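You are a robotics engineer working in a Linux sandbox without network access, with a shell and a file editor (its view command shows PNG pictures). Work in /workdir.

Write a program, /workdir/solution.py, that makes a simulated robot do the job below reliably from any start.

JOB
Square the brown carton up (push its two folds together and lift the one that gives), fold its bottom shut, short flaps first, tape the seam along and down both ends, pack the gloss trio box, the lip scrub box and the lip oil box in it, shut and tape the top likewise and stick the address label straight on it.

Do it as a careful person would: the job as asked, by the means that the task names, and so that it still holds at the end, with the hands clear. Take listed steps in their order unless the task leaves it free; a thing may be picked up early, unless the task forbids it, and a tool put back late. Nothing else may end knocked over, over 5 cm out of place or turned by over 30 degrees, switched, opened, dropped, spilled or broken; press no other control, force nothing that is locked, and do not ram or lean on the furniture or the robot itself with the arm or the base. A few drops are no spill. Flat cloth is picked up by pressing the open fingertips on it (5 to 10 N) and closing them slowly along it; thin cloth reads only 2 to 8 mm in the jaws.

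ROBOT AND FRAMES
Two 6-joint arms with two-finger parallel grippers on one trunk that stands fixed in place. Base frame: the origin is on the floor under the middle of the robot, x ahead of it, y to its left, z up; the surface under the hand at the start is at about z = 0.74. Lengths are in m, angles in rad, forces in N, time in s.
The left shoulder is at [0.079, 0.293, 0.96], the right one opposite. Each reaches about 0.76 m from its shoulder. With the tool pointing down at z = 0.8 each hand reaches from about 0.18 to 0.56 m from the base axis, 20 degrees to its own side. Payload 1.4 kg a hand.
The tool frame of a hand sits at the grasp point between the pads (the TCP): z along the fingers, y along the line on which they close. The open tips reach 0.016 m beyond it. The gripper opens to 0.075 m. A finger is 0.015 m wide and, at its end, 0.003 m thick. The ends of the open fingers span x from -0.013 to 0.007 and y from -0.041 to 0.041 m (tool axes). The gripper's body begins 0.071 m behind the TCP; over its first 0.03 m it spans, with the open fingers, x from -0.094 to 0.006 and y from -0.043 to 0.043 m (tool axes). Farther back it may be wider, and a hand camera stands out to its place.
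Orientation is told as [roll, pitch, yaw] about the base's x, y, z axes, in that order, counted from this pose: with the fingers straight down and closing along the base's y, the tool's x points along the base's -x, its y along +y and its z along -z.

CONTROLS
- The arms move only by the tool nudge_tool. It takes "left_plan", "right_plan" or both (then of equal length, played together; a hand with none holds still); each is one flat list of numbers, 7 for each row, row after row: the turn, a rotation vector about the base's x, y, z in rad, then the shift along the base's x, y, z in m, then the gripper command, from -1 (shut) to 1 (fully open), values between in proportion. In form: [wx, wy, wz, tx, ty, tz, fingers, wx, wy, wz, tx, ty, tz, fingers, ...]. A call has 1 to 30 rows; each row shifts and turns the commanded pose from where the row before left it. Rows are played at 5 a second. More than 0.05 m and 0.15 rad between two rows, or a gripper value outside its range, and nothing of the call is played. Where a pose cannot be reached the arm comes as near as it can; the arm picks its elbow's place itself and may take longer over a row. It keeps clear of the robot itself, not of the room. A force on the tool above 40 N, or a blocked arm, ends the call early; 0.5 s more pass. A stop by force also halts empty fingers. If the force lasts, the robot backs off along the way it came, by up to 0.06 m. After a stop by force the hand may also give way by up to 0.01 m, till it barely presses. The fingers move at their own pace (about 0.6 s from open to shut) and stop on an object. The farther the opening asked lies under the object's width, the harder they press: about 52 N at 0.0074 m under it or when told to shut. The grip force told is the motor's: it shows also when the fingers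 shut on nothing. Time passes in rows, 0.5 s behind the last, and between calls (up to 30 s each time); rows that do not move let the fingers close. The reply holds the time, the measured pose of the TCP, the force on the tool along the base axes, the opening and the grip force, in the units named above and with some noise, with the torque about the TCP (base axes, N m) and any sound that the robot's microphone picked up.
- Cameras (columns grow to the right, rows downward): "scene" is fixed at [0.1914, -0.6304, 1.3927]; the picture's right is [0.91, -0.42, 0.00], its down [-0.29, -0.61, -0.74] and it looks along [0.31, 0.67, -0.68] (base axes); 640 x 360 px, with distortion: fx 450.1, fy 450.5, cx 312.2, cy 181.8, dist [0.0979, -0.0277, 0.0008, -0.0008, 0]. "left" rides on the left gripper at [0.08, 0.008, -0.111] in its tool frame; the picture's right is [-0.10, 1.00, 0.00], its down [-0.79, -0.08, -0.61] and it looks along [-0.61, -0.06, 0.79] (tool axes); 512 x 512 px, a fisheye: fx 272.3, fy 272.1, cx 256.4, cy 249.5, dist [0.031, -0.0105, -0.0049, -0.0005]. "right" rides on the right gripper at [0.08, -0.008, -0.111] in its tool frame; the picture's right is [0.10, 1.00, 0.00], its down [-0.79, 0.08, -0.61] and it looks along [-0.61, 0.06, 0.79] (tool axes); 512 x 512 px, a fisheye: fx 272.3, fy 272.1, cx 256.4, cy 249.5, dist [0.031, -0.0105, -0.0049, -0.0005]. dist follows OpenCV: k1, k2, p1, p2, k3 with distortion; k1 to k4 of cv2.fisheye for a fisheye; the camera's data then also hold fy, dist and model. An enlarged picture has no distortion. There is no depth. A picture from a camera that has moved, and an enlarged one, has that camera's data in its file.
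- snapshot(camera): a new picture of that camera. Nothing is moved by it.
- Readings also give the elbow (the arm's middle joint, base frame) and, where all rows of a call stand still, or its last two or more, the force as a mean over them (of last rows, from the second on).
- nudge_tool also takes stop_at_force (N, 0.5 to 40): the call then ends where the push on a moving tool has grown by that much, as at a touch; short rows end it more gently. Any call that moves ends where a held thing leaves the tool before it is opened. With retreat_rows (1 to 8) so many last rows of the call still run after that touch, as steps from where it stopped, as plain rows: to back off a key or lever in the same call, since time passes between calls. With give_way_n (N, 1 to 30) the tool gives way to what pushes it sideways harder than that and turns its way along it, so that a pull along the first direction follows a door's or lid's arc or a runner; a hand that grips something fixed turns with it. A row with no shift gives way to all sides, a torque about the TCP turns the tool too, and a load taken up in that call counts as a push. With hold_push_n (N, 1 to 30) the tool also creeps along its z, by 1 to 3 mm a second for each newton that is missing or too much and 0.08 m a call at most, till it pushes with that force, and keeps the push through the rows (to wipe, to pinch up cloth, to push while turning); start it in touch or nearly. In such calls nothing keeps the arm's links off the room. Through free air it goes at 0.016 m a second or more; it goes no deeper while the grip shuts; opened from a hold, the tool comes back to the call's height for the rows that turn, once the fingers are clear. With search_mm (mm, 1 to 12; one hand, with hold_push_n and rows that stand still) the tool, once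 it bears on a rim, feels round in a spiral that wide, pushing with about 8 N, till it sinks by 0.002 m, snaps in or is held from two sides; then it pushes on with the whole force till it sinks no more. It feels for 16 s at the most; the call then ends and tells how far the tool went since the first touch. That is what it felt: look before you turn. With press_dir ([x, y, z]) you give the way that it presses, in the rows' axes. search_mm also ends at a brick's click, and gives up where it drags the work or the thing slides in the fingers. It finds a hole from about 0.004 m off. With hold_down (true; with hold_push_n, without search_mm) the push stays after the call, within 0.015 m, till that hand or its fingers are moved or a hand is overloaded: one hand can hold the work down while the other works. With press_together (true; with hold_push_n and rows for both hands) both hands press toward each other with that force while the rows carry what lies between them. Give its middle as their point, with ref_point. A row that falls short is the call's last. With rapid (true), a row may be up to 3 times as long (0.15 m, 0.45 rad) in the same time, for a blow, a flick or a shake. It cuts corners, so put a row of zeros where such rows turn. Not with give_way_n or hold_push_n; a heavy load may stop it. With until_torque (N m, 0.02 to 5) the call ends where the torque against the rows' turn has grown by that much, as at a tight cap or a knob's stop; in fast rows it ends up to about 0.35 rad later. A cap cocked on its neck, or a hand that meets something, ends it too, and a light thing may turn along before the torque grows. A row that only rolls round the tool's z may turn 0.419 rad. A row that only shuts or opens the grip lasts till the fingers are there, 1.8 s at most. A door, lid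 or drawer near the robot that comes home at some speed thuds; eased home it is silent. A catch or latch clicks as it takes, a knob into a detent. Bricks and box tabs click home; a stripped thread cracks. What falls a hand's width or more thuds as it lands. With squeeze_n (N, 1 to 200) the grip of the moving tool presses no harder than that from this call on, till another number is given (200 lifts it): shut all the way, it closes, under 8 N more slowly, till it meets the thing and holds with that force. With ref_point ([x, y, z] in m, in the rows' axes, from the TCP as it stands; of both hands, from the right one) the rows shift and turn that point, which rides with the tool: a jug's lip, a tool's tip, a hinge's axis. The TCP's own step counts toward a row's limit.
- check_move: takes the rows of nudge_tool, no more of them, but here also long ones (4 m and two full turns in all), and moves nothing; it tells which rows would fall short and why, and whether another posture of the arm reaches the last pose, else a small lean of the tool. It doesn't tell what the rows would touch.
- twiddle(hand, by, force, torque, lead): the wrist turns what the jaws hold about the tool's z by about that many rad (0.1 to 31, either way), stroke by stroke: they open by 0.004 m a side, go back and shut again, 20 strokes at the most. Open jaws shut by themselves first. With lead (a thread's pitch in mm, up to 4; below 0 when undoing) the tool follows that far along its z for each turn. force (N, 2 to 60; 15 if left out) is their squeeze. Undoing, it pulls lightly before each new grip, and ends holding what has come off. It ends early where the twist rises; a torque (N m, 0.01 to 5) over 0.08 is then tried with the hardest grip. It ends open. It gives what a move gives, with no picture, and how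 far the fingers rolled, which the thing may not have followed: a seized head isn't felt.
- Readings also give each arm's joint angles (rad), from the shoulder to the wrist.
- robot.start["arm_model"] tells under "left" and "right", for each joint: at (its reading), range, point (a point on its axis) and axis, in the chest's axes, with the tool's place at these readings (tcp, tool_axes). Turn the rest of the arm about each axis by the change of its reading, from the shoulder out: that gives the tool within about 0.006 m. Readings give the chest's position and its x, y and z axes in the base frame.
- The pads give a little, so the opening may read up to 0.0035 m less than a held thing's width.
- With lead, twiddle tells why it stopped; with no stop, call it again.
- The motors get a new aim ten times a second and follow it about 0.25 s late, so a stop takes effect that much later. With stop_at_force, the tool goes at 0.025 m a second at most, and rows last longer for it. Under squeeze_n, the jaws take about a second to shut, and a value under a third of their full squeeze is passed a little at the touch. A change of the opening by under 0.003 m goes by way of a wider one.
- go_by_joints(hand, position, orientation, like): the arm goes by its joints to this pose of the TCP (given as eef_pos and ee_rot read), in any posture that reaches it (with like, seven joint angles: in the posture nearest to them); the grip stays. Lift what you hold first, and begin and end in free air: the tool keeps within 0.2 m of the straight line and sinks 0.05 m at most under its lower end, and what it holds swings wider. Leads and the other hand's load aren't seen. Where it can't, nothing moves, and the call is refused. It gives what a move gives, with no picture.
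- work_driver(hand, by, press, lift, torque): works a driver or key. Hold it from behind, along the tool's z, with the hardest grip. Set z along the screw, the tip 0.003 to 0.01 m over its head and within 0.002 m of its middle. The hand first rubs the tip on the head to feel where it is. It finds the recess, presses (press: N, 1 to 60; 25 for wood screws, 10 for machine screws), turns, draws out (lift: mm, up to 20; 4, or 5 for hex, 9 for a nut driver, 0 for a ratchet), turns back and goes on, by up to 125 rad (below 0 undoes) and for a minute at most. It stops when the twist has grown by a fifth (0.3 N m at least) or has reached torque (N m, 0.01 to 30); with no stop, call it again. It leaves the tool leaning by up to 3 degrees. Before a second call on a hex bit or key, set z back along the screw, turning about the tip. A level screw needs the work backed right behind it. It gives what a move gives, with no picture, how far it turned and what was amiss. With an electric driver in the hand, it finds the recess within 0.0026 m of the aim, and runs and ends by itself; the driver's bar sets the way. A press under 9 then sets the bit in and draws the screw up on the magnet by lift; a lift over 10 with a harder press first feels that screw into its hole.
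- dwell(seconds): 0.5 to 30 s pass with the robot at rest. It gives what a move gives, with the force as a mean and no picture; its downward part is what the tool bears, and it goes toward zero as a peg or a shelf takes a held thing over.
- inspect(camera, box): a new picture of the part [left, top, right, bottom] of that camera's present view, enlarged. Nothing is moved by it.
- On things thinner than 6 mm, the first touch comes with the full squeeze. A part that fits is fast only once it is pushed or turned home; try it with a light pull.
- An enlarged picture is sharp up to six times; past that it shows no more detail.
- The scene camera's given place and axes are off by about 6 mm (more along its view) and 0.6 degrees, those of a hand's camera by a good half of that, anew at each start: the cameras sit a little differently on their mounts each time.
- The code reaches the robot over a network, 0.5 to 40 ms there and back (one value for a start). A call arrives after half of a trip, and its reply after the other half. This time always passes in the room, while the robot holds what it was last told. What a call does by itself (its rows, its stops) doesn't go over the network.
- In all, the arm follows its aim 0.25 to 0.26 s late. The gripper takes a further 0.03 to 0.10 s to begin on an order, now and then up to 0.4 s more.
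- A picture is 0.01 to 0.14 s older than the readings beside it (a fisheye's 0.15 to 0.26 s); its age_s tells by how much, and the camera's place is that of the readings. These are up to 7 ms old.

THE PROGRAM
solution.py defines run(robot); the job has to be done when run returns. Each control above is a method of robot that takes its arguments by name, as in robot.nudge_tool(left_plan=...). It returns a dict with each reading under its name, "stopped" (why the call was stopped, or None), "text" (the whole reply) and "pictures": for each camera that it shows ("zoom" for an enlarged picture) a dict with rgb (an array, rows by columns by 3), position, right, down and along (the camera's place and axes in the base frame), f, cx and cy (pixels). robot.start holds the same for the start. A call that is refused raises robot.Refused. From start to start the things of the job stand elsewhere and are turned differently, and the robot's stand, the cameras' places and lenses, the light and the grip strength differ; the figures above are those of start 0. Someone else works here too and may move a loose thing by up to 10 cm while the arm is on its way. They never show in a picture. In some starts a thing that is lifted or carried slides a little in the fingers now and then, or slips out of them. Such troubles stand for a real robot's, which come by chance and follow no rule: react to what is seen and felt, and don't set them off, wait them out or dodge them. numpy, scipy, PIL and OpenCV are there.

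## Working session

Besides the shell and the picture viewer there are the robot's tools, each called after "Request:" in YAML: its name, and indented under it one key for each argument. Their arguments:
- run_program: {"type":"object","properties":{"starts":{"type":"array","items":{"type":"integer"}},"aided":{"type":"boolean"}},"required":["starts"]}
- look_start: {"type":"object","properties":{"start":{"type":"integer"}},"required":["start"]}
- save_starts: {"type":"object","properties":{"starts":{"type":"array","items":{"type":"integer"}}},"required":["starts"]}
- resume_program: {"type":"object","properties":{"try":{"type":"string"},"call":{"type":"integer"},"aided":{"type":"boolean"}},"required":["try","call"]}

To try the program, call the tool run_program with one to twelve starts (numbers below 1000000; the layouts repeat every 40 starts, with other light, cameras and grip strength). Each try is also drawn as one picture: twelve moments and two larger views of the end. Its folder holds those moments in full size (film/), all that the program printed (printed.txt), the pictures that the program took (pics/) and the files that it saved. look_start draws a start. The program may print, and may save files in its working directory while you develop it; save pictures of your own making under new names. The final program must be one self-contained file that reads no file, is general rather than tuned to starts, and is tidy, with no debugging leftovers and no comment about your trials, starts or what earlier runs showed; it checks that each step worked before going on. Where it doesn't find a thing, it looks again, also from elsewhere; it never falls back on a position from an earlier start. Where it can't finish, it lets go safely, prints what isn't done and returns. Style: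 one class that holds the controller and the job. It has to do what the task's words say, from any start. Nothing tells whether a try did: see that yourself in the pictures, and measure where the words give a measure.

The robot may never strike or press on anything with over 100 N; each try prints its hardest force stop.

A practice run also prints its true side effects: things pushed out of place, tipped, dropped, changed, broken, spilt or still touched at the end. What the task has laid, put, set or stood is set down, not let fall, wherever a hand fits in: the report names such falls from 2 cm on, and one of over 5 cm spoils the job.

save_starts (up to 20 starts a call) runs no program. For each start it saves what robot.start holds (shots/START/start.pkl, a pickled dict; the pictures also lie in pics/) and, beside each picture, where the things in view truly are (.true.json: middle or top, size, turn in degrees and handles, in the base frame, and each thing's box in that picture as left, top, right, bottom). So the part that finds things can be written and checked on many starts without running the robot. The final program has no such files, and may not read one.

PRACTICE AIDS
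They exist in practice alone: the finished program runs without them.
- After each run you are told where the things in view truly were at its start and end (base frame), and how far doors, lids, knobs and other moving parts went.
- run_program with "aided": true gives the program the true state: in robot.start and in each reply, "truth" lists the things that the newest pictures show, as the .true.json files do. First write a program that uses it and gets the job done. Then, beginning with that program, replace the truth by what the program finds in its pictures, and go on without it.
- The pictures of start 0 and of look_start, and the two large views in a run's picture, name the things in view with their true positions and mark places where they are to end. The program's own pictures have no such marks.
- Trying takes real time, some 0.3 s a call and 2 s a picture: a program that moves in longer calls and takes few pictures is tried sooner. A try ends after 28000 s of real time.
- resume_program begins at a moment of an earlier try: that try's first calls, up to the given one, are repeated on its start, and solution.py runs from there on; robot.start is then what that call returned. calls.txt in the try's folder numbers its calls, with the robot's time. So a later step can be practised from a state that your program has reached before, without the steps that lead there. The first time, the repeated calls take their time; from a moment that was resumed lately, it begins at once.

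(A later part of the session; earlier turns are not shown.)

```bash
cd /workdir; cat src/e_job.py | sed -n 1,420p
```

```text
    # ------------------------------------------------------------ handling things

    def free_spot(self, wish, needs, margin, ignore=(), avoid=None, reach=1):
        """The place nearest to the wish, within the left arm's reach, where the balls `needs` find room on the table."""
        spots = at_height(wish, TABLE + .03) + square_grid(25, .01).reshape(-1, 3)
        centres, radii = spots[:, None] + needs[:, :3], needs[:, 3]
        gaps = [(box_gap(box, centres) - radii).min(1) for name, box in self.room.items()
                if not name.startswith(('table', *ignore))]
        gaps += [ball_gap((centres, radii), avoid)] if avoid else []
        lack = np.maximum(-np.min(gaps, 0), 0) + np.maximum(length((spots - ARMS['left'].root)[:, :2]) - reach, 0)
        return spots[np.argmin(length((spots - wish) * (2, 1, 0)) + 10 * lack + 99 * ~self.on_table(spots, margin))]

    def ease_of(self, h, name, grasps):
        box = self.room[name]
        return self.rate(h, [[on(box, grasp, .07), on(box, grasp)] for grasp in grasps], (name,)).max()

    def pick(self, h, name, grasps, *goals):
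        """Takes the thing by the grasp that suits it best, also at the goals, and lifts it."""
        for _ in range(4):
            box = self.room[name]
            grasp = self.choose(h, grasps, lambda grasp: [on(at, grasp, lift) for at in (box, *goals) for lift in (.06, 0)], (name,))
            self.go(h, on(box, grasp, .07))
            moved_by = self.recognize(name, [self.snap(h)])
            if moved_by is None:
                self.locate(name, h)
            elif moved_by < .025:
                break
        else:
            raise Trouble(f'the {name} is not where it was seen')
        box = self.room[name]
        self.move({h: on(box, grasp, .04)})
        self.settle(h)
        self.move({h: on(box, grasp)}, .05)
        self.jaws(h, -1)
        if abs(self.width(h) + .002 - 2 * (HANDLE if name == 'tape gun' else box).half[1]) > .007:
            raise Trouble(f'the {name} is not in the jaws')
        self.hold(h, name, self.room.pop(name), grasp)
        self.move({h: on(box, self.held[h].grasp, .06)}, .05)
        self.check_hold(h)

    def hold(self, h, name, origin, grasp):
        balls = balls_of(name)
        self.held[h] = Load(name, origin, grasp._replace(grip=-1),
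                            np.c_[(balls[:, :3] - grasp.p) @ grasp.R, balls[:, 3]], GUN_WEIGHT if name == 'tape gun' else .6)

    def check_hold(self, h):
        if self.width(h) < .01:
            (name, origin, grasp, _, _), (p, R) = self.held[h], self.pose(h)[:2]
            self.held[h] = None
            self.room[name] = Box(at_height(p - R @ grasp.R.T @ grasp.p, origin.c[2]), yawed(yaw_of(R @ grasp.R[0])), origin.half)
            raise Trouble(f'the {name} has slipped out of the jaws')

    def set_down(self, h, goal):
        """Lowers what is held from just over its place till it bears, and opens the jaws a little."""
        name, _, grasp, _, weight = self.held[h]
        self.check_hold(h)
        self.trim(h)
        self.move({h: on(goal, grasp, .02)}, .06)
        self.check_hold(h)
        if self.lag(h)[2] < -.014:
            raise Trouble(f'the {name} meets something on its way down')
        self.trim(h)
        self.move({h: [on(goal, grasp, -.004), on(goal, grasp, -.006, -EZ * weight)]}, .03, rest=2)
        self.held[h], self.room[name] = None, goal
        self.target[h] = self.target[h]._replace(wrench=np.zeros(6))
        self.jaws(h, -1)
        self.jaws(h, opening(self.width(h) + (.03 if name == 'tape gun' else .013)))

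    def put(self, h, goal):
        self.go(h, on(goal, self.held[h].grasp, .06), .6)
        self.set_down(h, goal)
        self.move({h: shifted(self.wanted(h), EZ * .07)})

    def slide(self, name, goal, holds, force):
        """Presses fingertips on the thing and draws it to the goal."""
        box = self.room[name]
        self.meet({h: finger_on(h, box, holds[h], .035) for h in holds})
        self.move({h: [finger_on(h, box, holds[h]), finger_on(h, box, holds[h], 0, -EZ * force)] for h in holds}, .04)
        for share in np.linspace(0, 1, int(apart(box, goal) / .05) + 2)[1:]:
            self.move({h: finger_on(h, between(box, goal, share), holds[h], 0, -EZ * force) for h in holds}, .06)
            for h in holds:
                self.trim(h, [EZ])
        self.move({h: [finger_on(h, goal, holds[h]), finger_on(h, goal, holds[h], .04)] for h in holds})
        self.room[name] = goal

    def rake(self, name):
        """Draws a box that lies too far off toward the left arm."""
        box = self.room[name]
        ways = heading(yaw_of(HANDY - box.c) + vec(0, 15, -15, 30, -30, 45, -45, 60, -60)[:, None])
        swept = corners(box) + ways[:, None, None] * np.linspace(.03, .1, 5)[:, None, None]
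        gaps = [box_gap(solid, swept).min((1, 2)) for other, solid in self.room.items() if other not in (name, 'table')]
        way = ways[np.argmax(np.minimum(np.min(gaps, 0), .02) - np.arange(len(ways)) * .0008)]
        goal = box._replace(c=box.c + way * .09)
        point = -way @ box.R
        point = point * .55 / np.abs(point / box.half).max() + EZ * box.half[2]
        hold = self.choose('left', holds_at([point]), lambda hold: [
            finger_on('left', box, hold, .035), finger_on('left', box, hold), finger_on('left', goal, hold)], (name,))
        self.slide(name, goal, {'left': hold}, 3.5)

    def shift_box(self, name, reach, avoid=None):
        """Carries a box to a free spot within that reach; one that cannot be grasped is only drawn nearer."""
        if self.ease_of('left', name, grasps_on(name, LEANING)) < .25:
            return self.rake(name)
        spot = self.free_spot(HANDY, np.array([[0, 0, 0, .07]]), .05, (name,), avoid, reach)
        self.pick('left', name, grasps_on(name, LEANING))
        grasp, azimuth = self.held['left'].grasp, yaw_of(spot - ARMS['left'].root)
        goals = [Box(at_height(spot, TABLE + THINGS[name].half[2]), yawed(azimuth + yaw + flip), THINGS[name].half)
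                 for yaw in (0, 20, -20, 45, -45, 70, -70) for flip in symmetries(name)]
        self.put('left', self.choose('left', goals, lambda goal: [on(goal, grasp, .06), on(goal, grasp, .02)]))

    def park(self, name):
        """Sees to it that a box lies out of the carton's way."""
        for _ in range(5):
            if (box_gap(self.locate(name, 'left'), self.zone[0]) - self.zone[1]).min() > -.01:
                return
            self.shift_box(name, .56, self.zone)

    def fetch(self, name):
        """Takes a box from straight above, first bringing it to where that can be done."""
        for _ in range(6):
            self.locate(name, 'left')
            if self.ease_of('left', name, grasps_on(name, UPRIGHT)) > .4:
                return self.pick('left', name, grasps_on(name, UPRIGHT))
            self.shift_box(name, .43)
        raise Trouble(f'the {name} does not come within reach')

    # ------------------------------------------------------------ getting ready

    def survey(self):
        """Finds the table and the things on it, and gauges the arms."""
        self.room['unseen'] = block((.6, 0, TABLE), (.45, 1, .1))
        views = self.overview(GLANCES)
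        self.gauge_wood(views)
        self.chart_room(views)
        self.find('flat carton', views)
        gauges = [view for h in HANDS for view in self.gauge(h, self.room['flat carton'].c, 8)]
        self.calibrate(gauges, True)
        views += gauges
        self.calibrate(views, False)
        self.chart_room(views)
        for name in (*BOXES, 'label feeder', 'tape gun'):
            self.find(name, views)
        del self.room['unseen']
        self.gun_home = self.locate('tape gun', 'right')
        self.rest('right')
        self.locate('label feeder', 'left')

    def make_room(self):
        """Chooses the places for the work and takes the boxes out of them."""
        loose, flat, feeder = (*BOXES, 'flat carton'), self.room['flat carton'], self.room['label feeder']
        way_to_label = feeder.c - feeder.R[:, 1] * vec(.1, .15, .2)[:, None], np.zeros(3)
        for work, (wish, yaw, balls, margin, reach) in WORK.items():
            balls = np.c_[balls[:, :3] @ yawed(yaw).T, balls[:, 3]]
            wish = self.spots[wish].c if wish in WORK else vec(*wish, 0)
            spot = self.free_spot(wish, balls, margin, loose, way_to_label if work == 'long flaps' else None, reach)
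            self.spots[work] = Box(at_height(spot, flat.c[2]), yawed(yaw), flat.half)
        zone = [(self.spots[work], WORK[work].balls) for work in WORK]
        zone += [(between(flat, self.spots['squaring'], share), FLAT_BALLS) for share in (.2, .4, .6, .8)]
        zone += [(self.spots['long flaps'], np.array([[0, .15, 0, .09]]))]
        self.zone = np.vstack([box.c + balls[:, :3] @ box.R.T for box, balls in zone]), np.hstack([balls[:, 3] for _, balls in zone])
        for name in sorted(BOXES, key=lambda name: length(self.room[name].c - ARMS['left'].root)):
            self.park(name)

    def lay_flat(self):
        """Slides the flat carton to its place, with a fold toward each hand."""
        for tries in range(5):
            flat, goal = self.locate('flat carton', *HANDS), self.spots['squaring']
            if apart(flat, goal) < .025 + .005 * tries:
                return
            options = {h: holds_at([vec(k * x, y, .002) for x in (.16, .11, .06, -.06) for y in (0, -.09, .09)])
                       for h, k in zip(HANDS, (-1, 1))}
            places = [between(flat, goal, share) for share in (0, .5, 1)]
            holds = self.choose_pair(options, lambda h, hold: [finger_on(h, flat, hold, .035)]
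                                     + [finger_on(h, box, hold) for box in places], ('flat carton',))
            self.slide('flat carton', goal, holds, 5)
        raise Trouble('the flat carton does not come to its place')

    # ------------------------------------------------------------ the carton

    def square(self):
        """Pushes the folds together, lifts the right one and holds the tube over-folded till it has set square."""
        if self.carton and abs(self.carton.skew) < 20:
            return
        if self.carton and self.carton.skew < -80:
            c, R, _, _ = self.carton
            self.carton, self.room = None, {name: box for name, box in self.room.items() if not name.startswith('carton')}
            self.room['flat carton'] = Box(at_height(c, TABLE + .007), yawed(yaw_of(R[:, 0])), THINGS['flat carton'].half)
        if self.carton is None:
            self.lay_flat()
            self.set_carton(lying(self.room['flat carton'], -88))
        u, _, w = self.carton.R.T
        start = self.carton.skew + 90
        base = at_height(self.carton.c + u * .08 * sin(self.carton.skew), TABLE) - w * .01
        level = {h: 0 for h in HANDS}

        def left(lean, out=0, lift=0, force=None):
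            p = base - u * (.113 + out) + EZ * (lift + level['left'])
            return tip(p, turn(-w * lean * DEG) @ frame_zx(-EZ, -w), -1, force)

        def right(angle, lean, out=0, lift=0, force=None):
            p = base + u * (.114 + out) + mix(u, EZ, angle) * .16 + EZ * (lift + level['right'] - .003)
            return tip(p, turn(w * lean * DEG) @ frame_zx(-EZ, u), -1, force)

        def squeeze(push, angle, left_lean, right_lean):
            """Pushes the folds together; tells how much farther apart they stay than those of a tube at that angle."""
            way = unit(u * .22 + mix(u, EZ, angle) * .16)
            self.move({'left': left(left_lean, 0, 0, push * way - EZ * 3), 'right': right(angle, right_lean, 0, 0, -push * way)},
                      .08, .4)
            return (self.lag('left') - self.lag('right')) @ way

        left_lean, right_lean = np.interp(start, (22, 93), (25, 42)), np.interp(start, (0, 75), (20, 0))
        flat = start < 8
        start = 0 if flat else start
        self.meet({'left': left(left_lean, .015, .04), 'right': right(start, right_lean, .018, .04)})
        self.move({'left': left(left_lean, .011, 0, -EZ * 2.5), 'right': right(start, right_lean, .015, 0, -EZ * 2.5 * flat)}, .04, rest=2)
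        for h in HANDS if flat else ():
            level[h] = -self.lag(h)[2] + (.0005 if h == 'right' else 0)
        self.move({'right': right(start, right_lean, .015, .002)})
        base = base - u * .011
        self.move({'right': right(start, right_lean, -.002, .001, -u * 2)}, .04)
        if flat:
            squeeze(15, 0, 25, 20)
            stretch = squeeze(15, 22, 25, 15)
            if not any(squeeze(push, 22, 25, 15) < stretch - .0007 * (push - 15) - .0025 for push in (22, 26, 30)):
                squeeze(10, 0, 25, 20)
                squeeze(0, 0, 25, 20)
                raise Trouble('neither fold gives')
        for push, angle, left_lean, right_lean in ((9, 45, 30, 10), (6, 75, 35, 0), (5, 93, 42, 0)):
            if angle >= min(start, 93):
                squeeze(push, angle, left_lean, right_lean)
        force = 9 * mix(u, EZ, 70)
        self.move({'left': left(42, 0, 0, force - EZ * 3), 'right': right(97, 0, 0, 0, -force)}, .08)
        self.move({'left': [left(38, .03, .06), left(25, .12, .19)]})
        self.move({'right': [right(angle, 0, 0, 0, -7 * mix(u, EZ, steep)) for angle, steep in ((118, 75), (139, 80))]}, .06)
        self.wait(7)
        self.move({'right': [right(118, 0, 0, 0, -2 * mix(u, EZ, 75)), right(100, 0, .005), right(80, 0, .015),
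                             right(80, 0, .03, .045)]}, .08)
        states = [lying(Box(base + w * .01 + u * .08, np.c_[u, w, EZ], None), skew) for skew in (0, -35, -62, -87)]
        self.set_carton(states[0])
        self.see_carton(states[1:], skew=10)
        if abs(self.carton.skew) > 20:
            raise Trouble('the carton does not stay square')

    def roll_path(self, axis, clamp, most, after, h, grasp):
        """One hand's waypoints for a quarter turn of the carton about the axis, which runs from left to right.

        The hand turns along by `most`. The fingertips bear beside the carton's middle, toward the side that is to come up,
        so that its weight helps it round.
        """
        before, (half, squeeze, beside, grip), (lean, flip, pitch) = self.carton, clamp, grasp
        swing = wrap(yaw_of(after.R @ (axis @ before.R)) - yaw_of(axis))

        def way(angle, out=0, lift=0, push=0):
            across = heading(yaw_of(axis) + swing * angle / 90)
            inward, front = across if h == 'left' else -across, np.cross(EZ, across)
            height = (before.c[2] - TABLE) * cos(angle) + (after.c[2] - TABLE) * sin(angle)
            middle = at_height(before.c + (after.c - before.c) * angle / 90, TABLE + height + lift)
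            ahead = mix(front, -EZ, pitch + min(angle, most))
            R = frame_zx(mix(inward, ahead, lean), -ahead * flip)
            p = middle - mix(front, -EZ, angle) * beside - mix(EZ, front, angle) * .0035 - inward * (half + out)
            return poke(p, R, inward, push * inward)._replace(grip=grip)

        return ([way(0, .04, .02), way(0, .015), way(0), way(0, push=squeeze)]
                + [way(angle, 0, .025, squeeze) for angle in range(0, 91, 15)] + [way(90, 0, .002, squeeze), way(90), way(90, .035)])

    def roll(self, axis, clamp, yaws):
        """Takes the carton between both hands and tips it forward by a quarter turn; its axis ends at one of the yaws."""
        options, plans = {}, []
        for h in HANDS:
            grasps = list(product((40, 47, 33, 54), (1, -1), (25, 15, 35, 5, 45, 55, 65)))
            scores = self.rate(h, [self.roll_path(axis, clamp, 0, self.carton, h, grasp)[2:3] for grasp in grasps], ('arm',), .01)
            options[h] = [grasp for grasp, score in zip(grasps, scores) if score > min(.4, scores.max() - .2)]
        for most, yaw, spot in product((90, 77, 64), yaws, (self.spots['short flaps'], self.spots['long flaps'])):
            states = [settled(self.carton._replace(c=spot.c, R=yawed(yaw - yaw_of(axis)) @ turn(-axis * angle * DEG) @ self.carton.R))
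                      for angle in (90, 0, 180)]
            path = partial(self.roll_path, axis, clamp, most, states[0])
            score, grasps = self.rate_pair(options, path, ('carton',))
            plans.append((score - (90 - most) * .005, grasps, path, states))
            if score > .25:
                break
        score, grasps, path, states = max(plans, key=lambda plan: plan[0])
        if score < -.4:
            raise Trouble('the hands find no way to turn the carton')
        paths = {h: path(h, grasps[h]) for h in HANDS}
        self.meet({h: paths[h][0] for h in HANDS})
        self.move({h: paths[h][1] for h in HANDS})
        self.settle(*HANDS)
        for first, last, speed in ((2, 4, .04), (4, 12, .15), (12, 14, .06)):
            self.move({h: paths[h][first:last] for h in HANDS}, speed, .7)
        self.set_carton(faced_up(states[0]))
        self.see_carton([faced_up(state) for state in states[1:]], skew=2 if self.carton.flaps.max() > 60 else 10)

    def stand_up(self):
        if self.carton.R[2, 2] < .5:
            if self.carton.skew < -20:
                self.square()
            self.roll(self.carton.R[:, 0], Clamp(.1135, 4.5, .028, -.45), (ACROSS, ACROSS - 10))
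        if self.carton.R[2, 2] < .5:
            raise Trouble('the carton does not stand up')

    def turn_over(self):
        """Gives the carton quarter turns about the axis through its long walls till it stands on its taped end."""
        for _ in range(4):
            if self.carton.R[2, 2] > .5 and self.carton.flaps[1].min() > 60:
                return self.spread_long_flaps()
            axis = self.carton.R[:, 1]
            self.roll(-axis * np.sign(axis[1]), Clamp(.0835, 7, .022, .1), (-106, -112, -100))
        raise Trouble('the carton does not turn over')

    def place_carton(self, work):
        """Leads the carton by one of its upright long flaps to the place for that work."""
        for _ in range(4):
            start = Box(self.carton.c, self.carton.R, vec(.11, .08, 0))
            goal = Box(at_height(self.spots[work].c, start.c[2]), self.spots[work].R, start.half)
            if apart(start, goal) < .025:
                return
            grasps = []
            for along, lean, side, flip in product((0, -.045, .045), (0, -15, 15, -30, 30, -45, 45), (1, -1), (1, -1)):
                flap = mix(EZ, -EY * side, self.carton.flaps[0, 2 + (side < 0)])
                grasps.append(Way(vec(along, .0815 * side, .05) + flap * .062,
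                                  frame_zy(mix(-flap, EX, lean), np.cross(flap, EX) * flip), 0))
            plans = {h: self.best_of(h, grasps, lambda grasp: [on(start, grasp, .04), on(start, grasp), on(goal, grasp),
                                                               on(goal, grasp, .04)], ('carton', 'arm')) for h in HANDS}
            h = max(HANDS, key=lambda h: plans[h][0] + .2 * (h == 'left'))
            score, grasp = plans[h]
            if score < -.45:
                raise Trouble('the hands find no way to lead the carton')
            self.rest(OTHER[h])
            self.arrive(h, on(start, grasp, .04))
            self.move({h: on(start, grasp)}, .06)
            self.jaws(h, -1)
            pinch = grasp._replace(grip=-1)
            self.move({h: [on(between(start, goal, share), pinch, .005) for share in (0, .5, 1)]}, .08, .4)
            self.trim(h, [EZ])
            self.move({h: on(goal, pinch)})
            self.jaws(h, 0)
            self.move({h: on(goal, grasp, .05)})
            self.set_carton(self.carton._replace(c=goal.c, R=goal.R))
            self.see_carton(skew=2 if self.carton.flaps.max() > 60 else 6)
        raise Trouble('the carton does not come to its place')

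    def flap_point(self, kind, h, angle, out, radius):
        """A point that far outside the inner face of the upper flap on that hand's side; a radius below 0 is on its wall."""
        inward, face = self.flap_axes(kind, h, angle)
        half, height = (.11, .0465) if kind == 'short' else (.08, .05)
        return self.carton.c + EZ * height - inward * half + mix(EZ, inward, angle) * radius - face * out

    def flap_way(self, kind, h, R, angle, out=0, force=None, radius=.064):
        """Shut fingers on the outside of that flap."""
        return poke(self.flap_point(kind, h, angle, BOARD + out, radius), R, self.flap_axes(kind, h, angle)[1], force)

    def flap_axes(self, kind, h, angle):
        """The way into the carton from that flap's wall, and the way in which the flap folds at that angle."""
        inward = (self.carton.R[:, 0] if kind == 'short' else -self.carton.R[:, 1]) * (1 if h == 'left' else -1)
        return inward, mix(inward, -EZ, angle)

    def set_flaps(self, kind, angle, hands=HANDS):
        flaps = self.carton.flaps.copy()
        flaps[0, [FLAP_OF[kind][h] for h in hands]] = angle
        self.set_carton(self.carton._replace(flaps=flaps))

    def fold_pair(self, kind, usual):
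        """Folds two flaps down one after the other, while the other hand backs the opposite wall; tells whether they went."""
        upright = [h for h in ('right', 'left') if self.carton.flaps[0, FLAP_OF[kind][h]] < 38]
        if not upright:
            return True

        def push(h, R, *where):
            return self.flap_way(kind, h, R, *where)

        def back(h, R, out=0, force=None):
            return push(h, R, 0, out, force, -.02)

        def path(h, R):
            work, wait = [push(h, R, 0, .025), push(h, R, 0), push(h, R, 90)], [back(h, R, .025)] + [back(h, R, .005)] * 2
            return work + wait if h == 'right' else wait + work

        options = {}
        for h in HANDS:
            inward = self.flap_axes(kind, h, 0)[0]
            along = np.cross(EZ, inward)
            away = along * np.sign(along @ (self.carton.c - ARMS[h].root))
            options[h] = [R for k in (0, .6, 1.2) for R in fan(inward * .9 + away * k - EZ, along, (13,), (0, 180, 30, -30, 150, 210))]
        Rs = self.choose_pair(options, path, ('carton upper ' + kind,))
        self.meet({h: push(h, Rs[h], 0, .025) if h == upright[0] else back(h, Rs[h], .025) for h in HANDS})
        for h in upright:
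            other, R, size, angle = OTHER[h], Rs[h], usual, -6
            self.move({h: push(h, R, 0, .025), other: back(other, Rs[other], .025)})
            self.settle(*HANDS)
            bias = dict(self.bias)
            self.move({h: push(h, R, 0), other: back(other, Rs[other])}, .06)
            for rounds in range(1, 10):
                aim = min(angle + 20, 90)
                inward, face = self.flap_axes(kind, h, aim)
                force = size * (face - mix(EZ, inward, aim) * .15 * cos(aim))
                self.move({h: push(h, R, aim, 0, force), other: back(other, Rs[other], 0, -inward * (force @ inward))}, .05)
                lag = (self.lag(h) - inward * (self.lag(other) @ inward)) @ face
                size, angle = np.clip(size + 150 * lag, usual * .5, usual * 1.6), np.clip(aim - lag / .064 / DEG, 0, aim + 5)
                if aim == 90 and angle > 79 or angle < 8 * (rounds - 2):
                    break
                self.trim(h, [face])
                self.trim(other, [inward])
            self.wait(4 if angle > 70 else .5)
            self.bias = bias
            back_off = [push(h, R, 65, 0, size * .3 * self.flap_axes(kind, h, 65)[1]), push(h, R, 40, .005)] if angle > 40 else []
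            back_off += [push(h, R, 15 * (angle > 15), .02, None, .07), push(h, R, 0, .025)]
            self.move({h: back_off, other: [back(other, Rs[other])] * (len(back_off) - 1) + [back(other, Rs[other], .025)]}, .08)
            if angle < 70:
                return False
            self.set_flaps(kind, 50, [h])
        return True

    def spread_long_flaps(self):
        """Bends both long flaps a little outward, since one that leans inward locks the short flaps."""
        def pull(h, R, angle, out=0, size=0, radius=.064):
            face = self.flap_axes('long', h, angle)[1]
            return poke(self.flap_point('long', h, angle, -out, radius), R, -face, -size * face)

        def path(h, R):
```

```bash
cd /workdir; cat src/e_job.py | sed -n 420,775p
```

```text
        def path(h, R):
            return [pull(h, R, 0, .025, 0, .11), pull(h, R, 0, .025), pull(h, R, -32)]

        u = self.carton.R[:, 0]
        options = {h: [R for lean in (0, 15, 30, 42) for R in fan(
            mix(-EZ, u * np.sign(u @ (self.carton.c - ARMS[h].root)), lean), u, (10,), (0, 180, 30, -30, 150, 210))] for h in HANDS}
        Rs = self.choose_pair(options, path, ('carton upper long',))
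        self.meet({h: path(h, Rs[h])[0] for h in HANDS})
        self.move({h: [pull(h, Rs[h], 0, .025), pull(h, Rs[h], 0), pull(h, Rs[h], -15, 0, 4.5), pull(h, Rs[h], -32, 0, 7.5)]
                   for h in HANDS}, .05)
        self.wait(3)
        self.move({h: [pull(h, Rs[h], -15, 0, 2)] + path(h, Rs[h])[1::-1] for h in HANDS}, .06)
        self.set_flaps('long', -6)
        self.see_carton()

    def sink_short_flaps(self):
        """Presses both short flaps far into the carton, so that they spring back no farther than level."""
        def push(h, option, angle, out=0, force=None):
            steeper = np.cross(self.flap_axes('short', h, 0)[0], -EZ) * np.interp(angle, (110, 160), (0, 13)) * DEG
            way = self.flap_way('short', h, turn(steeper) @ option[0], angle, out, force, .062)
            return shifted(way, self.carton.R[:, 1] * option[1])

        options, sizes = {}, {h: 6 for h in HANDS}
        for h in HANDS:
            inward = self.flap_axes('short', h, 0)[0]
            options[h] = list(product(fan(mix(-EZ, inward, 22) + self.carton.R[:, 1] * .1, -inward, (10,)), (0, -.035)))
        chosen = self.choose_pair(options, lambda h, option: [push(h, option, angle) for angle in (20, 90, 115, 140, 155)],
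                                  ('carton upper short',), .01)
        self.meet({h: push(h, chosen[h], 30, .02) for h in HANDS})
        for angle in (45, 60, 75, 90, 105, 120, 135, 147, 158):
            faces = {h: self.flap_axes('short', h, angle)[1] for h in HANDS}
            share = min((angle - 45) / 40, 1)
            self.move({h: push(h, chosen[h], angle, 0, share * sizes[h] * faces[h]) for h in HANDS}, .04)
            for h in HANDS:
                sizes[h] = np.clip(sizes[h] + 200 * share * self.lag(h) @ faces[h], 3, 12)
                self.trim(h, [faces[h]])
        self.wait(10)
        self.move({h: [push(h, chosen[h], angle, out, size * self.flap_axes('short', h, angle)[1]) for angle, out, size in
                       ((135, 0, 4), (112, 0, 2), (85, 0, 0), (50, .02, 0), (20, .03, 0))] for h in HANDS}, .07)
        self.set_flaps('short', 90)

    def fold_short_flaps(self):
        if self.carton.flaps[0, 2:].max() > 6:
            self.place_carton('long flaps')
            self.spread_long_flaps()
        self.place_carton('short flaps')
        if not self.fold_pair('short', 6):
            self.see_carton()
            self.place_carton('long flaps')
            self.spread_long_flaps()
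            raise Trouble('a short flap does not go down')
        for _ in range(2):
            self.sink_short_flaps()
            self.see_carton(flaps=(10, 10, 3, 3))
            if self.carton.flaps[0, :2].min() > 86:
                return
        if self.carton.flaps[0, :2].min() < 78:
            raise Trouble('the short flaps do not stay down')

    def fold_long_flaps(self):
        if self.carton.flaps[0, 2:].max() < 20:
            if self.carton.flaps[0, :2].min() < 78:
                self.fold_short_flaps()
            self.place_carton('long flaps')
        if not self.fold_pair('long', 9):
            raise Trouble('a long flap does not go down')
        self.see_carton(flaps=(3, 3, 10, 10))
        if self.carton.flaps[0, 2:].min() < 38:
            raise Trouble('the long flaps spring back too far')

    # ------------------------------------------------------------ taping

    def shift_gun(self, goal):
        self.pick('right', 'tape gun', gun_grasps(1), goal)
        self.put('right', goal)
        return self.locate('tape gun', 'right')

    def take_gun(self):
        """Takes the gun as it is held for taping, first turning it on the table if that grasp is out of reach."""
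        gun, root = self.locate('tape gun', 'right'), ARMS['right'].root
        if self.ease_of('right', 'tape gun', gun_grasps(-1)) < .3:
            azimuth = yaw_of(gun.c - root) - 6
            R = yawed(azimuth + 78)
            wish = root + heading(azimuth) * min(length((gun.c - root)[:2]), .41) + R[:, 0] * .045
            spot = self.free_spot(wish, np.c_[GUN_BALLS[:, :3] @ R.T, GUN_BALLS[:, 3] + .03], .07, ('tape gun',))
            self.shift_gun(Box(at_height(spot, gun.c[2]), R, gun.half))
        self.pick('right', 'tape gun', gun_grasps(-1))

    def put_gun_back(self):
        gun = self.locate('tape gun', 'right')
        for _ in range(3):
            if apart(gun, self.gun_home) < .03:
                return self.rest('right')
            gun = self.shift_gun(self.gun_home)
        raise Trouble('the tape gun does not come back to its place')

    def gun_way(self, along, over, pitch, force=None):
        """The roller that far along the seam from its middle and over the carton's top, the gun's nose pitched down."""
        ahead, grasp = -self.carton.R[:, 0], self.held['right'].grasp
        nose, up = -mix(ahead, EZ, pitch), mix(EZ, -ahead, pitch)
        return tip(self.carton.c + ahead * along + EZ * (TOP + over), np.c_[nose, up, np.cross(nose, up)] @ grasp.R, -1,
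                   force, (ROLLER - grasp.p) @ grasp.R)

    def beside_gun(self, options, way_of, places):
        """The option for the left hand that leaves most room for the gun at these places."""
        return self.choose_pair({'left': options, 'right': [None]}, lambda h, option: [
            way_of(option) if h == 'left' else self.gun_way(*place) for place in places], ('carton',))['left']

    def hold_long_flaps(self):
        """Presses both long flaps shut with the open left hand, near the seam's far end."""
        u, f, _ = self.carton.R.T
        p = self.carton.c + EZ * TOP - u * .06
        R = self.beside_gun([frame_zy(mix(-EZ, u, lean), f * k) for lean in (40, 35, 45, 30) for k in (1, -1)],
                            lambda R: tip(p + EZ * .004, R, .3), [(-.07, .012, 76), (-.025, .012, 80)])
        self.arrive('left', tip(p + EZ * .075, R, 1))
        hold = tip(p + EZ * .004, R, .3, -EZ * 16)
        self.move({'left': [tip(p + EZ * .045, R, 1), tip(p + EZ * .025, R, .6, -EZ * 10), hold]}, .03)
        if self.lag('left')[2] < -.014:
            raise Trouble('the long flaps do not go down')
        self.set_flaps('long', 90)
        return hold

    def hold_beside_seam(self):
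        """Takes the left hand off the seam's far end and sets it beside the part that is taped."""
        u, f, _ = self.carton.R.T
        self.move({'left': [shifted(self.wanted('left'), shift) for shift in (-u * .01, EZ * .03 - u * .045)]}, .05)
        p = self.carton.c + EZ * TOP + f * .06 + u * .03
        R = self.beside_gun(fan(u * .5 - f * .5 - EZ, f), lambda R: poke(p, R, -EZ),
                            [(-.025, .012, 80), (.03, .012, 62), (.07, .012, 47), (.113, .012, 40), (.125, -.05, 50)])
        self.arrive('left', poke(p + EZ * .03, R, -EZ))
        hold = poke(p, R, -EZ, -EZ * 10)
        self.move({'left': [poke(p, R, -EZ), hold]}, .04)
        return hold

    def roll_on(self, hold, along, over, pitch, push=None, pull=0):
        """One step with the gun, pushing against the carton and pulling on the tape; tells where the roller has got to."""
        ahead = -self.carton.R[:, 0]
        force = np.zeros(3) + pull + (0 if push is None else push)
        way = self.gun_way(along, over, pitch, force)
        self.move({'right': way, 'left': hold._replace(force=hold.force - ahead * max(force @ ahead, force @ ahead / 2))}, .04, .3)
        self.check_hold('right')
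        lag = self.lag('right', way.at)
        if length(lag) > .045:
            raise Trouble('the tape gun is held up')
        self.trim('right', [] if push is None else [unit(push)], way.at)
        return along - lag @ ahead, over - lag[2]

    def lay_tape(self):
        """Rolls the tape up one end, along the seam and down the other end, and cuts it."""
        ahead, hold = -self.carton.R[:, 0], self.hold_long_flaps()
        for along in (-.165, -.15, -.138):
            self.roll_on(hold, along, -.043, 72)
        wall = self.roll_on(hold, -.1255, -.043, 72, ahead * 7)[0]
        for over, push in ((-.033, 7), (-.023, 7), (-.013, 7), (-.003, 4)):
            self.roll_on(hold, wall, over, 72, ahead * push, EZ * 1.2)
        for past in (.021, .025, .03):
            self.roll_on(hold, wall, .01, 72, ahead, EZ * 2)
            self.roll_on(hold, wall + .004, .02, 72, None, EZ + ahead * .5)
            self.roll_on(hold, wall + past - .004, .018, 72, None, ahead)
            if self.roll_on(hold, wall + past, .012, 72, -EZ * 5, ahead * 1.5)[1] > 0:
                break
            self.roll_on(hold, wall, -.003, 72, ahead * 2, EZ * 1.2)
        else:
            raise Trouble('the roller does not get over the edge of the carton')
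        for along, pitch in ((-.097, 74), (-.083, 75), (-.065, 77), (-.045, 79), (-.025, 80)):
            self.roll_on(hold, along + wall + .1255, .012, pitch, -EZ * 7, ahead * 1.5)
        hold = self.hold_beside_seam()
        for along, pitch in ((0, 72), (.028, 63), (.05, 54), (.07, 47), (.09, 42)):
            along, top = self.roll_on(hold, along + wall + .1255, .012, pitch, -EZ * 7, ahead * 1.5)
        for aim in np.arange(along + .006, wall + .265, .006):
            along, over = self.roll_on(hold, aim, top, 40, -EZ * np.interp(aim - wall, (.235, .26), (5, 7)), ahead * 1.5)
            if over < top - .009:
                break
        self.heard = ''
        for depth in (.024, .036, .048, .06):
            along, over = self.roll_on(hold, along, min(top - depth, over), 40, -ahead * 5, -EZ)
        for pitch in (48, 56, 64, 72):
            if 'snap' not in self.heard:
                along, over = self.roll_on(hold, along, top - .06, pitch, -ahead * 3, -EZ)
        if 'snap' not in self.heard:
            raise Trouble('the tape is not cut')
        self.bias['right'] = np.zeros(6)
        self.move({'right': self.gun_way(along + .022, top - .058, 48)}, .06)
        self.move({'left': [self.wanted('left'), shifted(self.wanted('left'), EZ * .04)]})
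        self.set_flaps('short', 90)
        self.rest('left')
        self.move({'right': [self.gun_way(along + .035, top - .045, 48), self.gun_way(along + .035, .05, 55)]}, .08)

    def tape(self):
        """Tapes the upper end, once more if the tape has gaps, and lays the gun down."""
        passes = 0
        while self.carton.flaps[0, 2:].min() < 72 or not self.is_taped():
            if passes == 3:
                if self.carton.flaps[0, 2:].min() < 72:
                    raise Trouble('the tape does not hold the flaps')
                print('Not done: the tape has gaps.')
                break
            passes += 1
            self.rest('left')
            self.take_gun()
            self.go('right', self.gun_way(-.18, -.03, 72), .6)
            self.see_gun_in_hand()
            self.move({'right': self.gun_way(-.175, -.036, 72)}, .04)
            self.settle('right')
            self.lay_tape()
            self.put('right', self.held['right'].origin)
            self.see_carton(flaps=(.1, .1, 6, 6))
        self.set_flaps('long', 90)

    # ------------------------------------------------------------ packing and labelling

    def pack(self, name):
        """Lays a box in the carton; the hand passes the flaps' rim with its broad palm first, then with its camera."""
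        if length(self.room[name].c - self.carton.c) < .15 and self.is_packed(name):
            del self.room[name]
            return
        self.place_carton('packing')
        self.rest('right')
        self.fetch(name)
        grasp, (across, over), half = self.held['left'].grasp, STOWAGE[name], THINGS[name].half
        c, R, _, _ = self.carton
        lean_axis, rim = np.cross(unit(at_height(c - ARMS['left'].root, 0)), EZ), c[2] + .05 + FLAP

        def goal_of(option):
            return Box(c + R @ vec(0, across, over + half[2] - .0465), R @ yawed(option[1]), half)

        def path(option):
            last = on(goal_of(option), grasp, .02)
            return [Way(at_height(last.p + last.R[:, 0] * ahead - R[:, 1] * across * inward, max(rim + height, last.p[2])),
                        turn(lean_axis * option[0] * share * DEG) @ last.R)
                    for height, ahead, inward, share in ((.055, .01, .5, 1), (-.02, .02, .5, .5), (-.075, .02, .5, 0),
                                                         (-.088, -.008, .3, 0), (-.125, -.008, 0, 0))]

        option = self.choose('left', list(product((0, 10, 20, 30), symmetries(name))), path, ('carton',))
        ways = path(option)
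        self.arrive('left', ways[0], .6)
        self.check_hold('left')
        try:
            self.move({'left': ways[1:3]}, .08)
            if self.lag('left')[2] < -.014:
                raise Trouble('the hand meets the rim of the carton')
            self.trim('left')
            self.move({'left': ways[3:]}, .06)
            self.set_down('left', goal_of(option))
        finally:
            ways = [on(goal_of(option), grasp._replace(grip=None), .02)] + ways[:0:-1]
            self.move({'left': [way for way in ways if way.p[2] > self.pose('left').p[2]] + path(option)[:1]})
        if not self.is_packed(name):
            raise Trouble(f'the {name} is not seen in the carton')
        del self.room[name]
        self.see_carton()

    def label(self):
        """Takes the label off its feeder by the free end, lays it on the carton's top and presses it down."""
        self.rest('right')
        feeder = self.locate('label feeder', 'left')

        def pinch(R, back, lift=0, grip=0):
            return tip(feeder.c + feeder.R @ (LABEL.c - EY * (.043 + back)) + EZ * lift, feeder.R @ R, grip)

        def lay(R, angle, lift=0):
            edge = place.c + place.R[:, 0] * .057
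            return tip(edge + mix(-place.R[:, 0], EZ, angle) * .1 + EZ * lift, place.R @ yawed(-90) @ R, -1)

        place = Box(self.carton.c + self.carton.R @ vec(0, .032, TOP), self.carton.R, THINGS['label'].half)
        R = self.choose('left', [frame_zy(mix(EY, -EZ, pitch), EZ * k) for pitch in (27, 22, 33) for k in (1, -1)],
                        lambda R: [pinch(R, .04), pinch(R, 0), pinch(R, 0, .09), lay(R, 42, .05), lay(R, 5)],
                        ('label feeder', 'carton upper'))
        self.go('left', pinch(R, .045))
        self.move({'left': pinch(R, .03)}, .04)
        self.settle('left')
        self.move({'left': pinch(R, 0)}, .03)
        self.jaws('left', -1)
        self.move({'left': [pinch(R, -back, lift, -1) for back, lift in ((.003, .02), (.01, .05), (.02, .09), (0, .15))]}, .04)
        self.move({'left': lay(R, 42, .06)}, .08, .4)
        self.settle('left')
        for angle, lift in ((42, .015), (36, 0), (20, 0), (5, 0)):
            self.move({'left': lay(R, angle, lift)}, .03)
            self.trim('left', [] if lift else [EZ])
        u, f, _ = place.R.T
        Q = self.choose('right', fan(f * .5 - u * .3 - EZ, f), lambda Q: [
            poke(place.c + u * along + EZ * lift, Q, -EZ) for along, lift in ((.01, .04), (.01, 0), (.04, 0))], ('carton upper',))

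        def dab(along, across):
            p = place.c + u * along + f * across
            return [poke(p + EZ * .02, Q, -EZ), poke(p, Q, -EZ), poke(p, Q, -EZ, -EZ * 6)]

        self.arrive('right', shifted(dab(.01, 0)[0], EZ * .02))
        self.move({'right': dab(.01, 0)}, .04)
        self.jaws('left', -.7)
        self.move({'left': [shifted(self.wanted('left'), shift) for shift in (-u * .03, EZ * .04 - u * .06)]}, .03)
        self.rest('left')
        last = dab(.01, 0)
        for spot in ((.042, .02), (.042, -.02), (-.012, -.02), (-.012, .02), (-.043, .02), (-.043, -.02)):
            self.move({'right': last[1::-1] + dab(*spot)}, .06, rest=2)
            last = dab(*spot)
        self.move({'right': last[1::-1] + [shifted(last[0], EZ * .03)]})
        self.see_carton()

    # ------------------------------------------------------------ the job

    def steps(self):
        def shut(end):
            return [(f"fold the {end}'s short flaps", self.fold_short_flaps), (f"fold the {end}'s long flaps", self.fold_long_flaps),
                    (f'tape the {end}', self.tape)]

        return [('find the things', self.survey), ('make room', self.make_room), ('square the carton up', self.square),
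                ('stand the carton bottom up', self.stand_up), *shut('bottom'),
                ('turn the carton over', self.turn_over),
                *[(f'pack the {name}', lambda name=name: self.pack(name)) for name in BOXES], *shut('top'),
                ('put the tape gun back', self.put_gun_back), ('stick the label on', self.label)]

    def withdraw(self):
        """Backs the hands off, puts back what they hold and brings them to rest."""
        for h in HANDS:
            with suppress(Trouble):
                if self.held[h]:
                    self.check_hold(h)
            self.stay(h, -1 if self.held[h] else opening(self.width(h) + .012))
            p, R = self.pose(h)[:2]
            with suppress(Trouble):
                self.jaws(h, self.target[h].grip)
                if self.clearance(h, self.target[h].q, ignore=('arm',)) < .02:
                    self.move({h: Way(p + EZ * .04 - R[:, 2] * .03, R)}, .06)
        for h in sorted(HANDS, key=lambda h: bool(self.held[h])):
            with suppress(Trouble):
                if self.held[h]:
                    self.put(h, self.held[h].origin)
                self.rest(h)

    def attempt(self, name, step):
        for _ in range(3):
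            try:
                step()
                return True
            except (Trouble, self.robot.Refused) as trouble:
                print(f'Trying to {name}: {trouble}.')
            self.withdraw()
            if any(self.held.values()):
                break
            if self.carton:
                with suppress(Trouble):
                    self.see_carton([self.carton._replace(flaps=vec(stage, self.carton.flaps[1])) for stage in STAGES], 6, 12)
        return False

    def work(self):
        steps = self.steps()
        while steps and self.attempt(*steps[0]):
            steps.pop(0)
        self.withdraw()
        if steps:
            print('Not done:', '; '.join(name for name, _ in steps))


def run(robot):
    Packer(robot).work()
```

```bash
cd /workdir; cat src/c_move.py
```

```text
class Packer:
    """The controller and the job."""

    def __init__(self, robot):
        self.robot, self.reading = robot, robot.start
        self.rng = np.random.default_rng(0)
        self.error = {h: np.zeros(18) for h in HANDS}
        self.arm = dict(ARMS)
        self.wood = {h: np.zeros(3) for h in HANDS}
        self.bias = {h: np.zeros(6) for h in HANDS}
        self.held = {h: None for h in HANDS}
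        self.sent = {h: self.read_pose(h) for h in HANDS}
        self.target, self.mount = {}, {}
        for h in HANDS:
            self.stay(h, opening(self.width(h)))
        self.room = {'table': Box(vec(.6, 0, TABLE - .1), np.eye(3), vec(1, 2, .1)),
                     'trunk': Box(vec(-.025, 0, .86), np.eye(3), vec(.197, .425, .025)),
                     'mast': Box(vec(-.1, 0, 1.3), np.eye(3), vec(.08, .08, .5))}
        self.table_top = self.carton = self.gun_home = self.zone = None
        self.spots, self.heard = {}, ''

    # ------------------------------------------------------------ moving

    def read_pose(self, h):
        R = Rotation.from_euler('xyz', self.reading[h + '_ee_rot']).as_matrix() * vec(-1, 1, -1)
        return np.array(self.reading[h + '_eef_pos']), R

    def joints(self, h):
        return inverse(ARMS[h], *self.read_pose(h))[0] + self.error[h][:6]

    def pose(self, h):
        return Way(*forward(self.arm[h], self.joints(h))[:2])

    def wanted(self, h):
        return Way(*forward(self.arm[h], self.target[h].q)[:2])

    def lag(self, h, at=TIP):
        """How far the tool's point `at` has still to go to where it is wanted."""
        wanted, pose = self.wanted(h), self.pose(h)
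        return wanted.p + wanted.R @ at - pose.p - pose.R @ at

    def width(self, h):
        return self.reading[h + '_grip_width']

    def stay(self, h, grip):
        """Makes the posture in which the arm stands its target."""
        self.target[h] = Target(self.joints(h), np.zeros(6), np.zeros(6), grip)
        self.bias[h] = np.zeros(6)

    def wait(self, seconds):
        self.reading = self.robot.dwell(seconds=seconds)

    def command_for(self, h, target):
        """The pose to send so that the soft joints come to rest at the target and exert its wrench."""
        J, held, sag = jacobian(self.arm[h], target.q), self.held[h], 0
        if held:
            arm = forward(self.arm[h], target.q)[1] @ held.balls[:, :3].mean(0)
            sag = held.weight * np.r_[EZ, np.cross(arm, EZ)] @ J / STIFFNESS
            sag = sag * min(.045 / length(J[:3] @ sag), 1)
        friction = FRICTION * vec(1, 1 + 1.05 * max(np.sin(target.q[1]), -.3), 1, 1, 1, 1)
        q = target.q - self.error[h][:6] + self.bias[h] + friction * target.side + target.wrench @ J / STIFFNESS + sag
        return forward(ARMS[h], np.clip(q, LIMITS[:, 0] + .005, LIMITS[:, 1] - .005))[:2]

    def trim(self, h, free=(), at=TIP):
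        """Makes up for what the joints trail by, but not for a trail of the point `at` along the directions `free`."""
        target = self.target[h]
        error = target.q - self.joints(h)
        if len(free):
            J = jacobian(self.arm[h], target.q)
            N = np.array(free) @ (J[:3] + np.cross(J[3:].T, self.wanted(h).R @ at).T)
            error = error - (N / STIFFNESS).T @ np.linalg.solve((N / STIFFNESS) @ N.T, N @ error)
        most = vec(4, 4, 4, 12, 12, 12) * DEG
        self.bias[h] = np.clip(self.bias[h] + .7 * error, -most, most)
        self.target[h] = target._replace(side=np.clip(target.side + error / (.4 * DEG), -1, 1))

    def settle(self, *hands):
        """Trims the arms till they stand where they are wanted."""
        for _ in range(4):
            off = [h for h in hands if length(self.lag(h)) > .004]
            for h in off:
                self.trim(h)
            if off:
                self.play([{h: self.target[h] for h in off}] * 2)

    @staticmethod
    def next_target(before, q, wrench, grip):
        return Target(q, np.clip(before.side + (q - before.q) / (.15 * DEG), -1, 1), wrench, grip)

    def rows_for(self, targets):
        """Up to a call's rows for the targets: each hand's numbers, the poses that they command, and the target's index."""
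        rows, sent = [], {h: self.sent[h] for h in targets[0]}
        for i, target in enumerate(targets[:30]):
            step = {}
            for h in sent:
                p, R = self.command_for(h, target[h])
                step[h] = np.r_[turn_of(R @ sent[h][1].T), p - sent[h][0]]
            n = int(max(max(length(x[:3]) / .149, length(x[3:]) / .0495) for x in step.values())) + 1
            if len(rows) + n > 30:
                break
            for _ in range(n):
                sent = {h: (sent[h][0] + x[3:] / n, turn(x[:3] / n) @ sent[h][1]) for h, x in step.items()}
                rows.append(({h: [*map(float, x / n), float(target[h].grip)] for h, x in step.items()}, sent, i))
        return rows

    def play(self, targets):
        """Sends a list of joint targets, one for each moving hand in each row.

        It goes on past a few rows that fall short, and where an arm counts as blocked although it stands where it is wanted.
        """
        patience = 8
        while targets:
            rows = self.rows_for(targets)
            self.reading = self.robot.nudge_tool(**{h + '_plan': [x for row in rows for x in row[0][h]] for h in targets[0]})
            self.heard += ''.join(re.findall('heard: .*', self.reading['text']))
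            short = dict(re.findall(r'(left|right) hand out of reach.*?row (\d+)', self.reading['text']))
            _, sent, i = rows[min(map(int, short.values()), default=len(rows)) - 1]
            self.sent.update(sent)
            self.target.update(targets[i])
            if stop := self.reading['stopped']:
                self.sent.update({h: self.read_pose(h) for h in sent})
                if 'blocked' not in stop or patience < 3 or max(length(self.lag(h)) for h in sent) > .02:
                    for h in sent:
                        self.stay(h, self.target[h].grip)
                    raise Trouble(f'a move was stopped ({stop})')
                i, patience = i - (patience > 5), patience - 3
            for h in short:
                self.reconcile(h, 1)
            targets, patience = targets[i + 1:], patience - len(short)
            if patience < 0:
                raise Trouble('an arm cannot follow its way')

    def move(self, paths, speed=.1, spin=.6, rest=1):
        """Moves the hands together along straight lines through their waypoints."""
        paths = {h: path if isinstance(path, list) else [path] for h, path in paths.items()}
        now, targets, count = {h: self.target[h] for h in paths}, [], max(map(len, paths.values()))
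        for i in range(count):
            stretches, rows = {}, 1
            for h, path in paths.items():
                way, (p0, R0) = path[min(i, len(path) - 1)], forward(self.arm[h], now[h].q)[:2]
                p, R = p0 if way.p is None else way.p, R0 if way.R is None else way.R
                force = np.zeros(3) if way.force is None else way.force
                start, rotation = p0 + R0 @ way.at, turn_of(R @ R0.T)
                shift, change = p + R @ way.at - start, np.r_[force, np.cross(R @ way.at, force)] - now[h].wrench
                stretches[h] = way, start, shift, R0, rotation, now[h], change
                rows = max(rows, 5 * length(shift) / speed, 5 * length(rotation) / spin, length(change[:3]) / 4)
            for t in pace(rows, i == count - 1):
                for h, (way, start, shift, R0, rotation, first, change) in stretches.items():
                    R = turn(rotation * t) @ R0
                    q, margin = inverse(self.arm[h], start + shift * t - R @ way.at, R)
                    if margin < -4 * DEG:
                        raise Trouble(f'the {h} arm cannot reach a place on its way')
                    grip = first.grip if way.grip is None else way.grip
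                    now[h] = self.next_target(now[h], q, first.wrench + change * t, grip)
                targets.append(dict(now))
        self.play(targets + targets[-1:] * rest)

    def jaws(self, h, grip):
        self.play([{h: self.target[h]._replace(grip=grip)}] * 5)

    def balls(self, h, q=None, grip=None):
        target = self.target[h]
        return arm_balls(self.arm[h], target.q if q is None else q, target.grip if grip is None else grip,
                         self.held[h] and self.held[h].balls)

    def clearance(self, h, q, grip=None, ignore=(), touching=False):
        """Least distance of the arm in the postures q from the room and the other arm."""
        centres, radii = self.balls(h, q, grip)
        if touching:
            radii[FINGER_ENDS] = -1
        joints, t = forward(self.arm[h], q)[2], np.linspace(0, 1, 5)[:, None]
        boxes = [box for name, box in self.room.items() if not name.startswith(ignore)]
        gaps = [(box_gap(box, centres) - radii).min(-1) for box in boxes]
        gaps.append(ball_gap((centres[..., :-11, :], radii[:-11]), (joints[..., 1:2, :] * (1 - t) + joints[..., 2:3, :] * t, t[:, 0] * 0 + .052)))
        gaps.append(dot(joints[..., 4, :] - self.arm[h].root, heading(q[..., :1] / DEG)) - .08)
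        if 'arm' not in ignore:
            gaps.append(ball_gap((centres, radii), self.balls(OTHER[h])) - .01)
        return np.min(gaps, 0)

    def postures(self, h, paths):
        return inverse(self.arm[h], np.array([[way.p for way in path] for path in paths]),
                       np.array([[way.R for way in path] for path in paths]))

    def rate(self, h, paths, ignore=(), room=.015):
        """For each path: 1 where it keeps well off the joints' limits and the room, below 0 where it does not."""
        q, margin = self.postures(h, paths)
        score = np.minimum(margin.min(1) / (20 * DEG), 1)
        score[np.abs(np.diff(q, axis=1)).max((1, 2), initial=0) > 2.2] = -1
        some = score > 0
        if some.any():
            gap = self.clearance(h, q[some], paths[0][0].grip, ignore, True).min(1)
            score[some] = np.minimum(score[some], gap / room)
        return score

    def best_of(self, h, options, path_of, ignore=(), room=.015):
        """The best rating of an option's path, earlier options being preferred, and that option."""
        score = self.rate(h, [path_of(option) for option in options], ignore, room) - np.linspace(0, .3, len(options))
        return score.max(), options[score.argmax()]

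    def choose(self, h, options, path_of, ignore=(), room=.015):
        score, option = self.best_of(h, options, path_of, ignore, room)
        if score < -.45:
            raise Trouble(f'the {h} hand finds no room for its work')
        return option

    def rate_pair(self, options, path_of, ignore=(), room=.015):
        """The best rating of two paths that the hands follow together, and each hand's option for it."""
        kept, scores, balls = [], [], []
        for h in HANDS:
            paths = [path_of(h, option) for option in options[h]]
            score = self.rate(h, paths, ignore + ('arm',), room) - np.linspace(0, .3, len(paths))
            best = np.argsort(-score)[:30]
            kept.append([options[h][i] for i in best])
            scores.append(score[best])
            balls.append(self.balls(h, self.postures(h, [paths[i] for i in best])[0], paths[0][0].grip))
        gaps = np.array([ball_gap((centres, balls[0][1]), balls[1]).min(-1) for centres in balls[0][0]])
        worst = np.minimum(np.minimum.outer(*scores), gaps / .025)
        i, j = np.unravel_index(np.argmax(worst + .1 * np.add.outer(*scores)), worst.shape)
        return worst[i, j], {'left': kept[0][i], 'right': kept[1][j]}

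    def choose_pair(self, options, path_of, ignore=(), room=.015):
        score, chosen = self.rate_pair(options, path_of, ignore, room)
        if score < -.4:
            raise Trouble('the two hands find no room for their work')
        return chosen

    def route(self, h, goal, grip):
        """The postures by which the arm gets to the goal and keeps off everything."""
        start, t = self.target[h].q, np.linspace(0, 1, 16)[:, None]
        ends = self.clearance(h, np.array([start, goal]), grip)

        def cost(*via):
            legs = list(zip((start, *via), (*via, goal)))
            q = np.concatenate([a + (b - a) * t for a, b in legs])
            p = forward(self.arm[h], q)[0]
            need = np.minimum(ends[0] + .3 * length(p - p[0]), ends[1] + .3 * length(p - p[-1])) - .003
            lack = (np.minimum(need, .03) - self.clearance(h, q, grip)).max()
            return max(lack, 0), sum(np.abs(b - a).max() for a, b in legs)

        best, best_via = cost(), []
        for i in range(600):
            if best[0] == 0 and (i == 0 or i > 50):
                break
            if len(best_via) and i % 2:
                around, spread = best_via, .3
            else:
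                shares = vec(.5) if i % 4 else vec(.1, .9)
                around, spread = start + (goal - start) * shares[:, None] + vec(0, -.15, -.1, 0, 0, 0), 1
            via = around + spread * vec(.3, .35, .35, .35, .3, .15) * self.rng.normal(size=around.shape)
            via = np.clip(via, LIMITS[:, 0] + .25, LIMITS[:, 1] - .25)
            tried = cost(*via)
            if tried < best:
                best, best_via = tried, via
        if best[0] > .015:
            raise Trouble(f'the {h} arm finds no free way')
        return [*best_via, goal]

    def go(self, h, way, spin=.9):
        """Takes the hand through free air to the waypoint."""
        goal, margin = inverse(self.arm[h], way.p, way.R)
        if margin < -2 * DEG:
            raise Trouble(f'the {h} arm cannot reach its place')
        now, targets = self.target[h], []
        grip = now.grip if way.grip is None or self.held[h] else way.grip
        self.bias[h] = np.zeros(6)
        for q in self.route(h, goal, max(grip, now.grip)):
            q0 = now.q
            rows = max(5 * (np.abs(q - q0) * vec(1, 1, 1, .8, .8, .7)).max() / spin,
                       length(forward(self.arm[h], q)[0] - forward(self.arm[h], q0)[0]) / (.06 * spin), 1)
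            for t in pace(rows, q is goal):
                now = self.next_target(now, q0 + (q - q0) * t, np.zeros(6), grip)
                targets.append({h: now})
        self.play(targets + targets[-1:])
        self.reconcile(h, .1 if self.held[h] else .2)

    def reconcile(self, h, share):
        """Draws the record of the commanded pose, which rows only add to, toward the pose that the arm bears out."""
        (p, R), (p0, R0) = self.command_for(h, self.target[h]._replace(q=self.joints(h))), self.sent[h]
        self.sent[h] = p0 + share * (p - p0), turn(share * turn_of(R @ R0.T)) @ R0

    def meet(self, ways):
        """Takes the hands to their waypoints, the left one first; the right one makes way for it if need be."""
        goal = inverse(self.arm['left'], ways['left'].p, ways['left'].R)[0]
        if ball_gap(self.balls('left', goal), self.balls('right')) < .03:
            self.rest('right')
        for h, way in ways.items():
            self.go(h, way)
        self.settle(*ways)

    def arrive(self, h, way, spin=.9):
        self.go(h, way, spin)
        self.settle(h)
```

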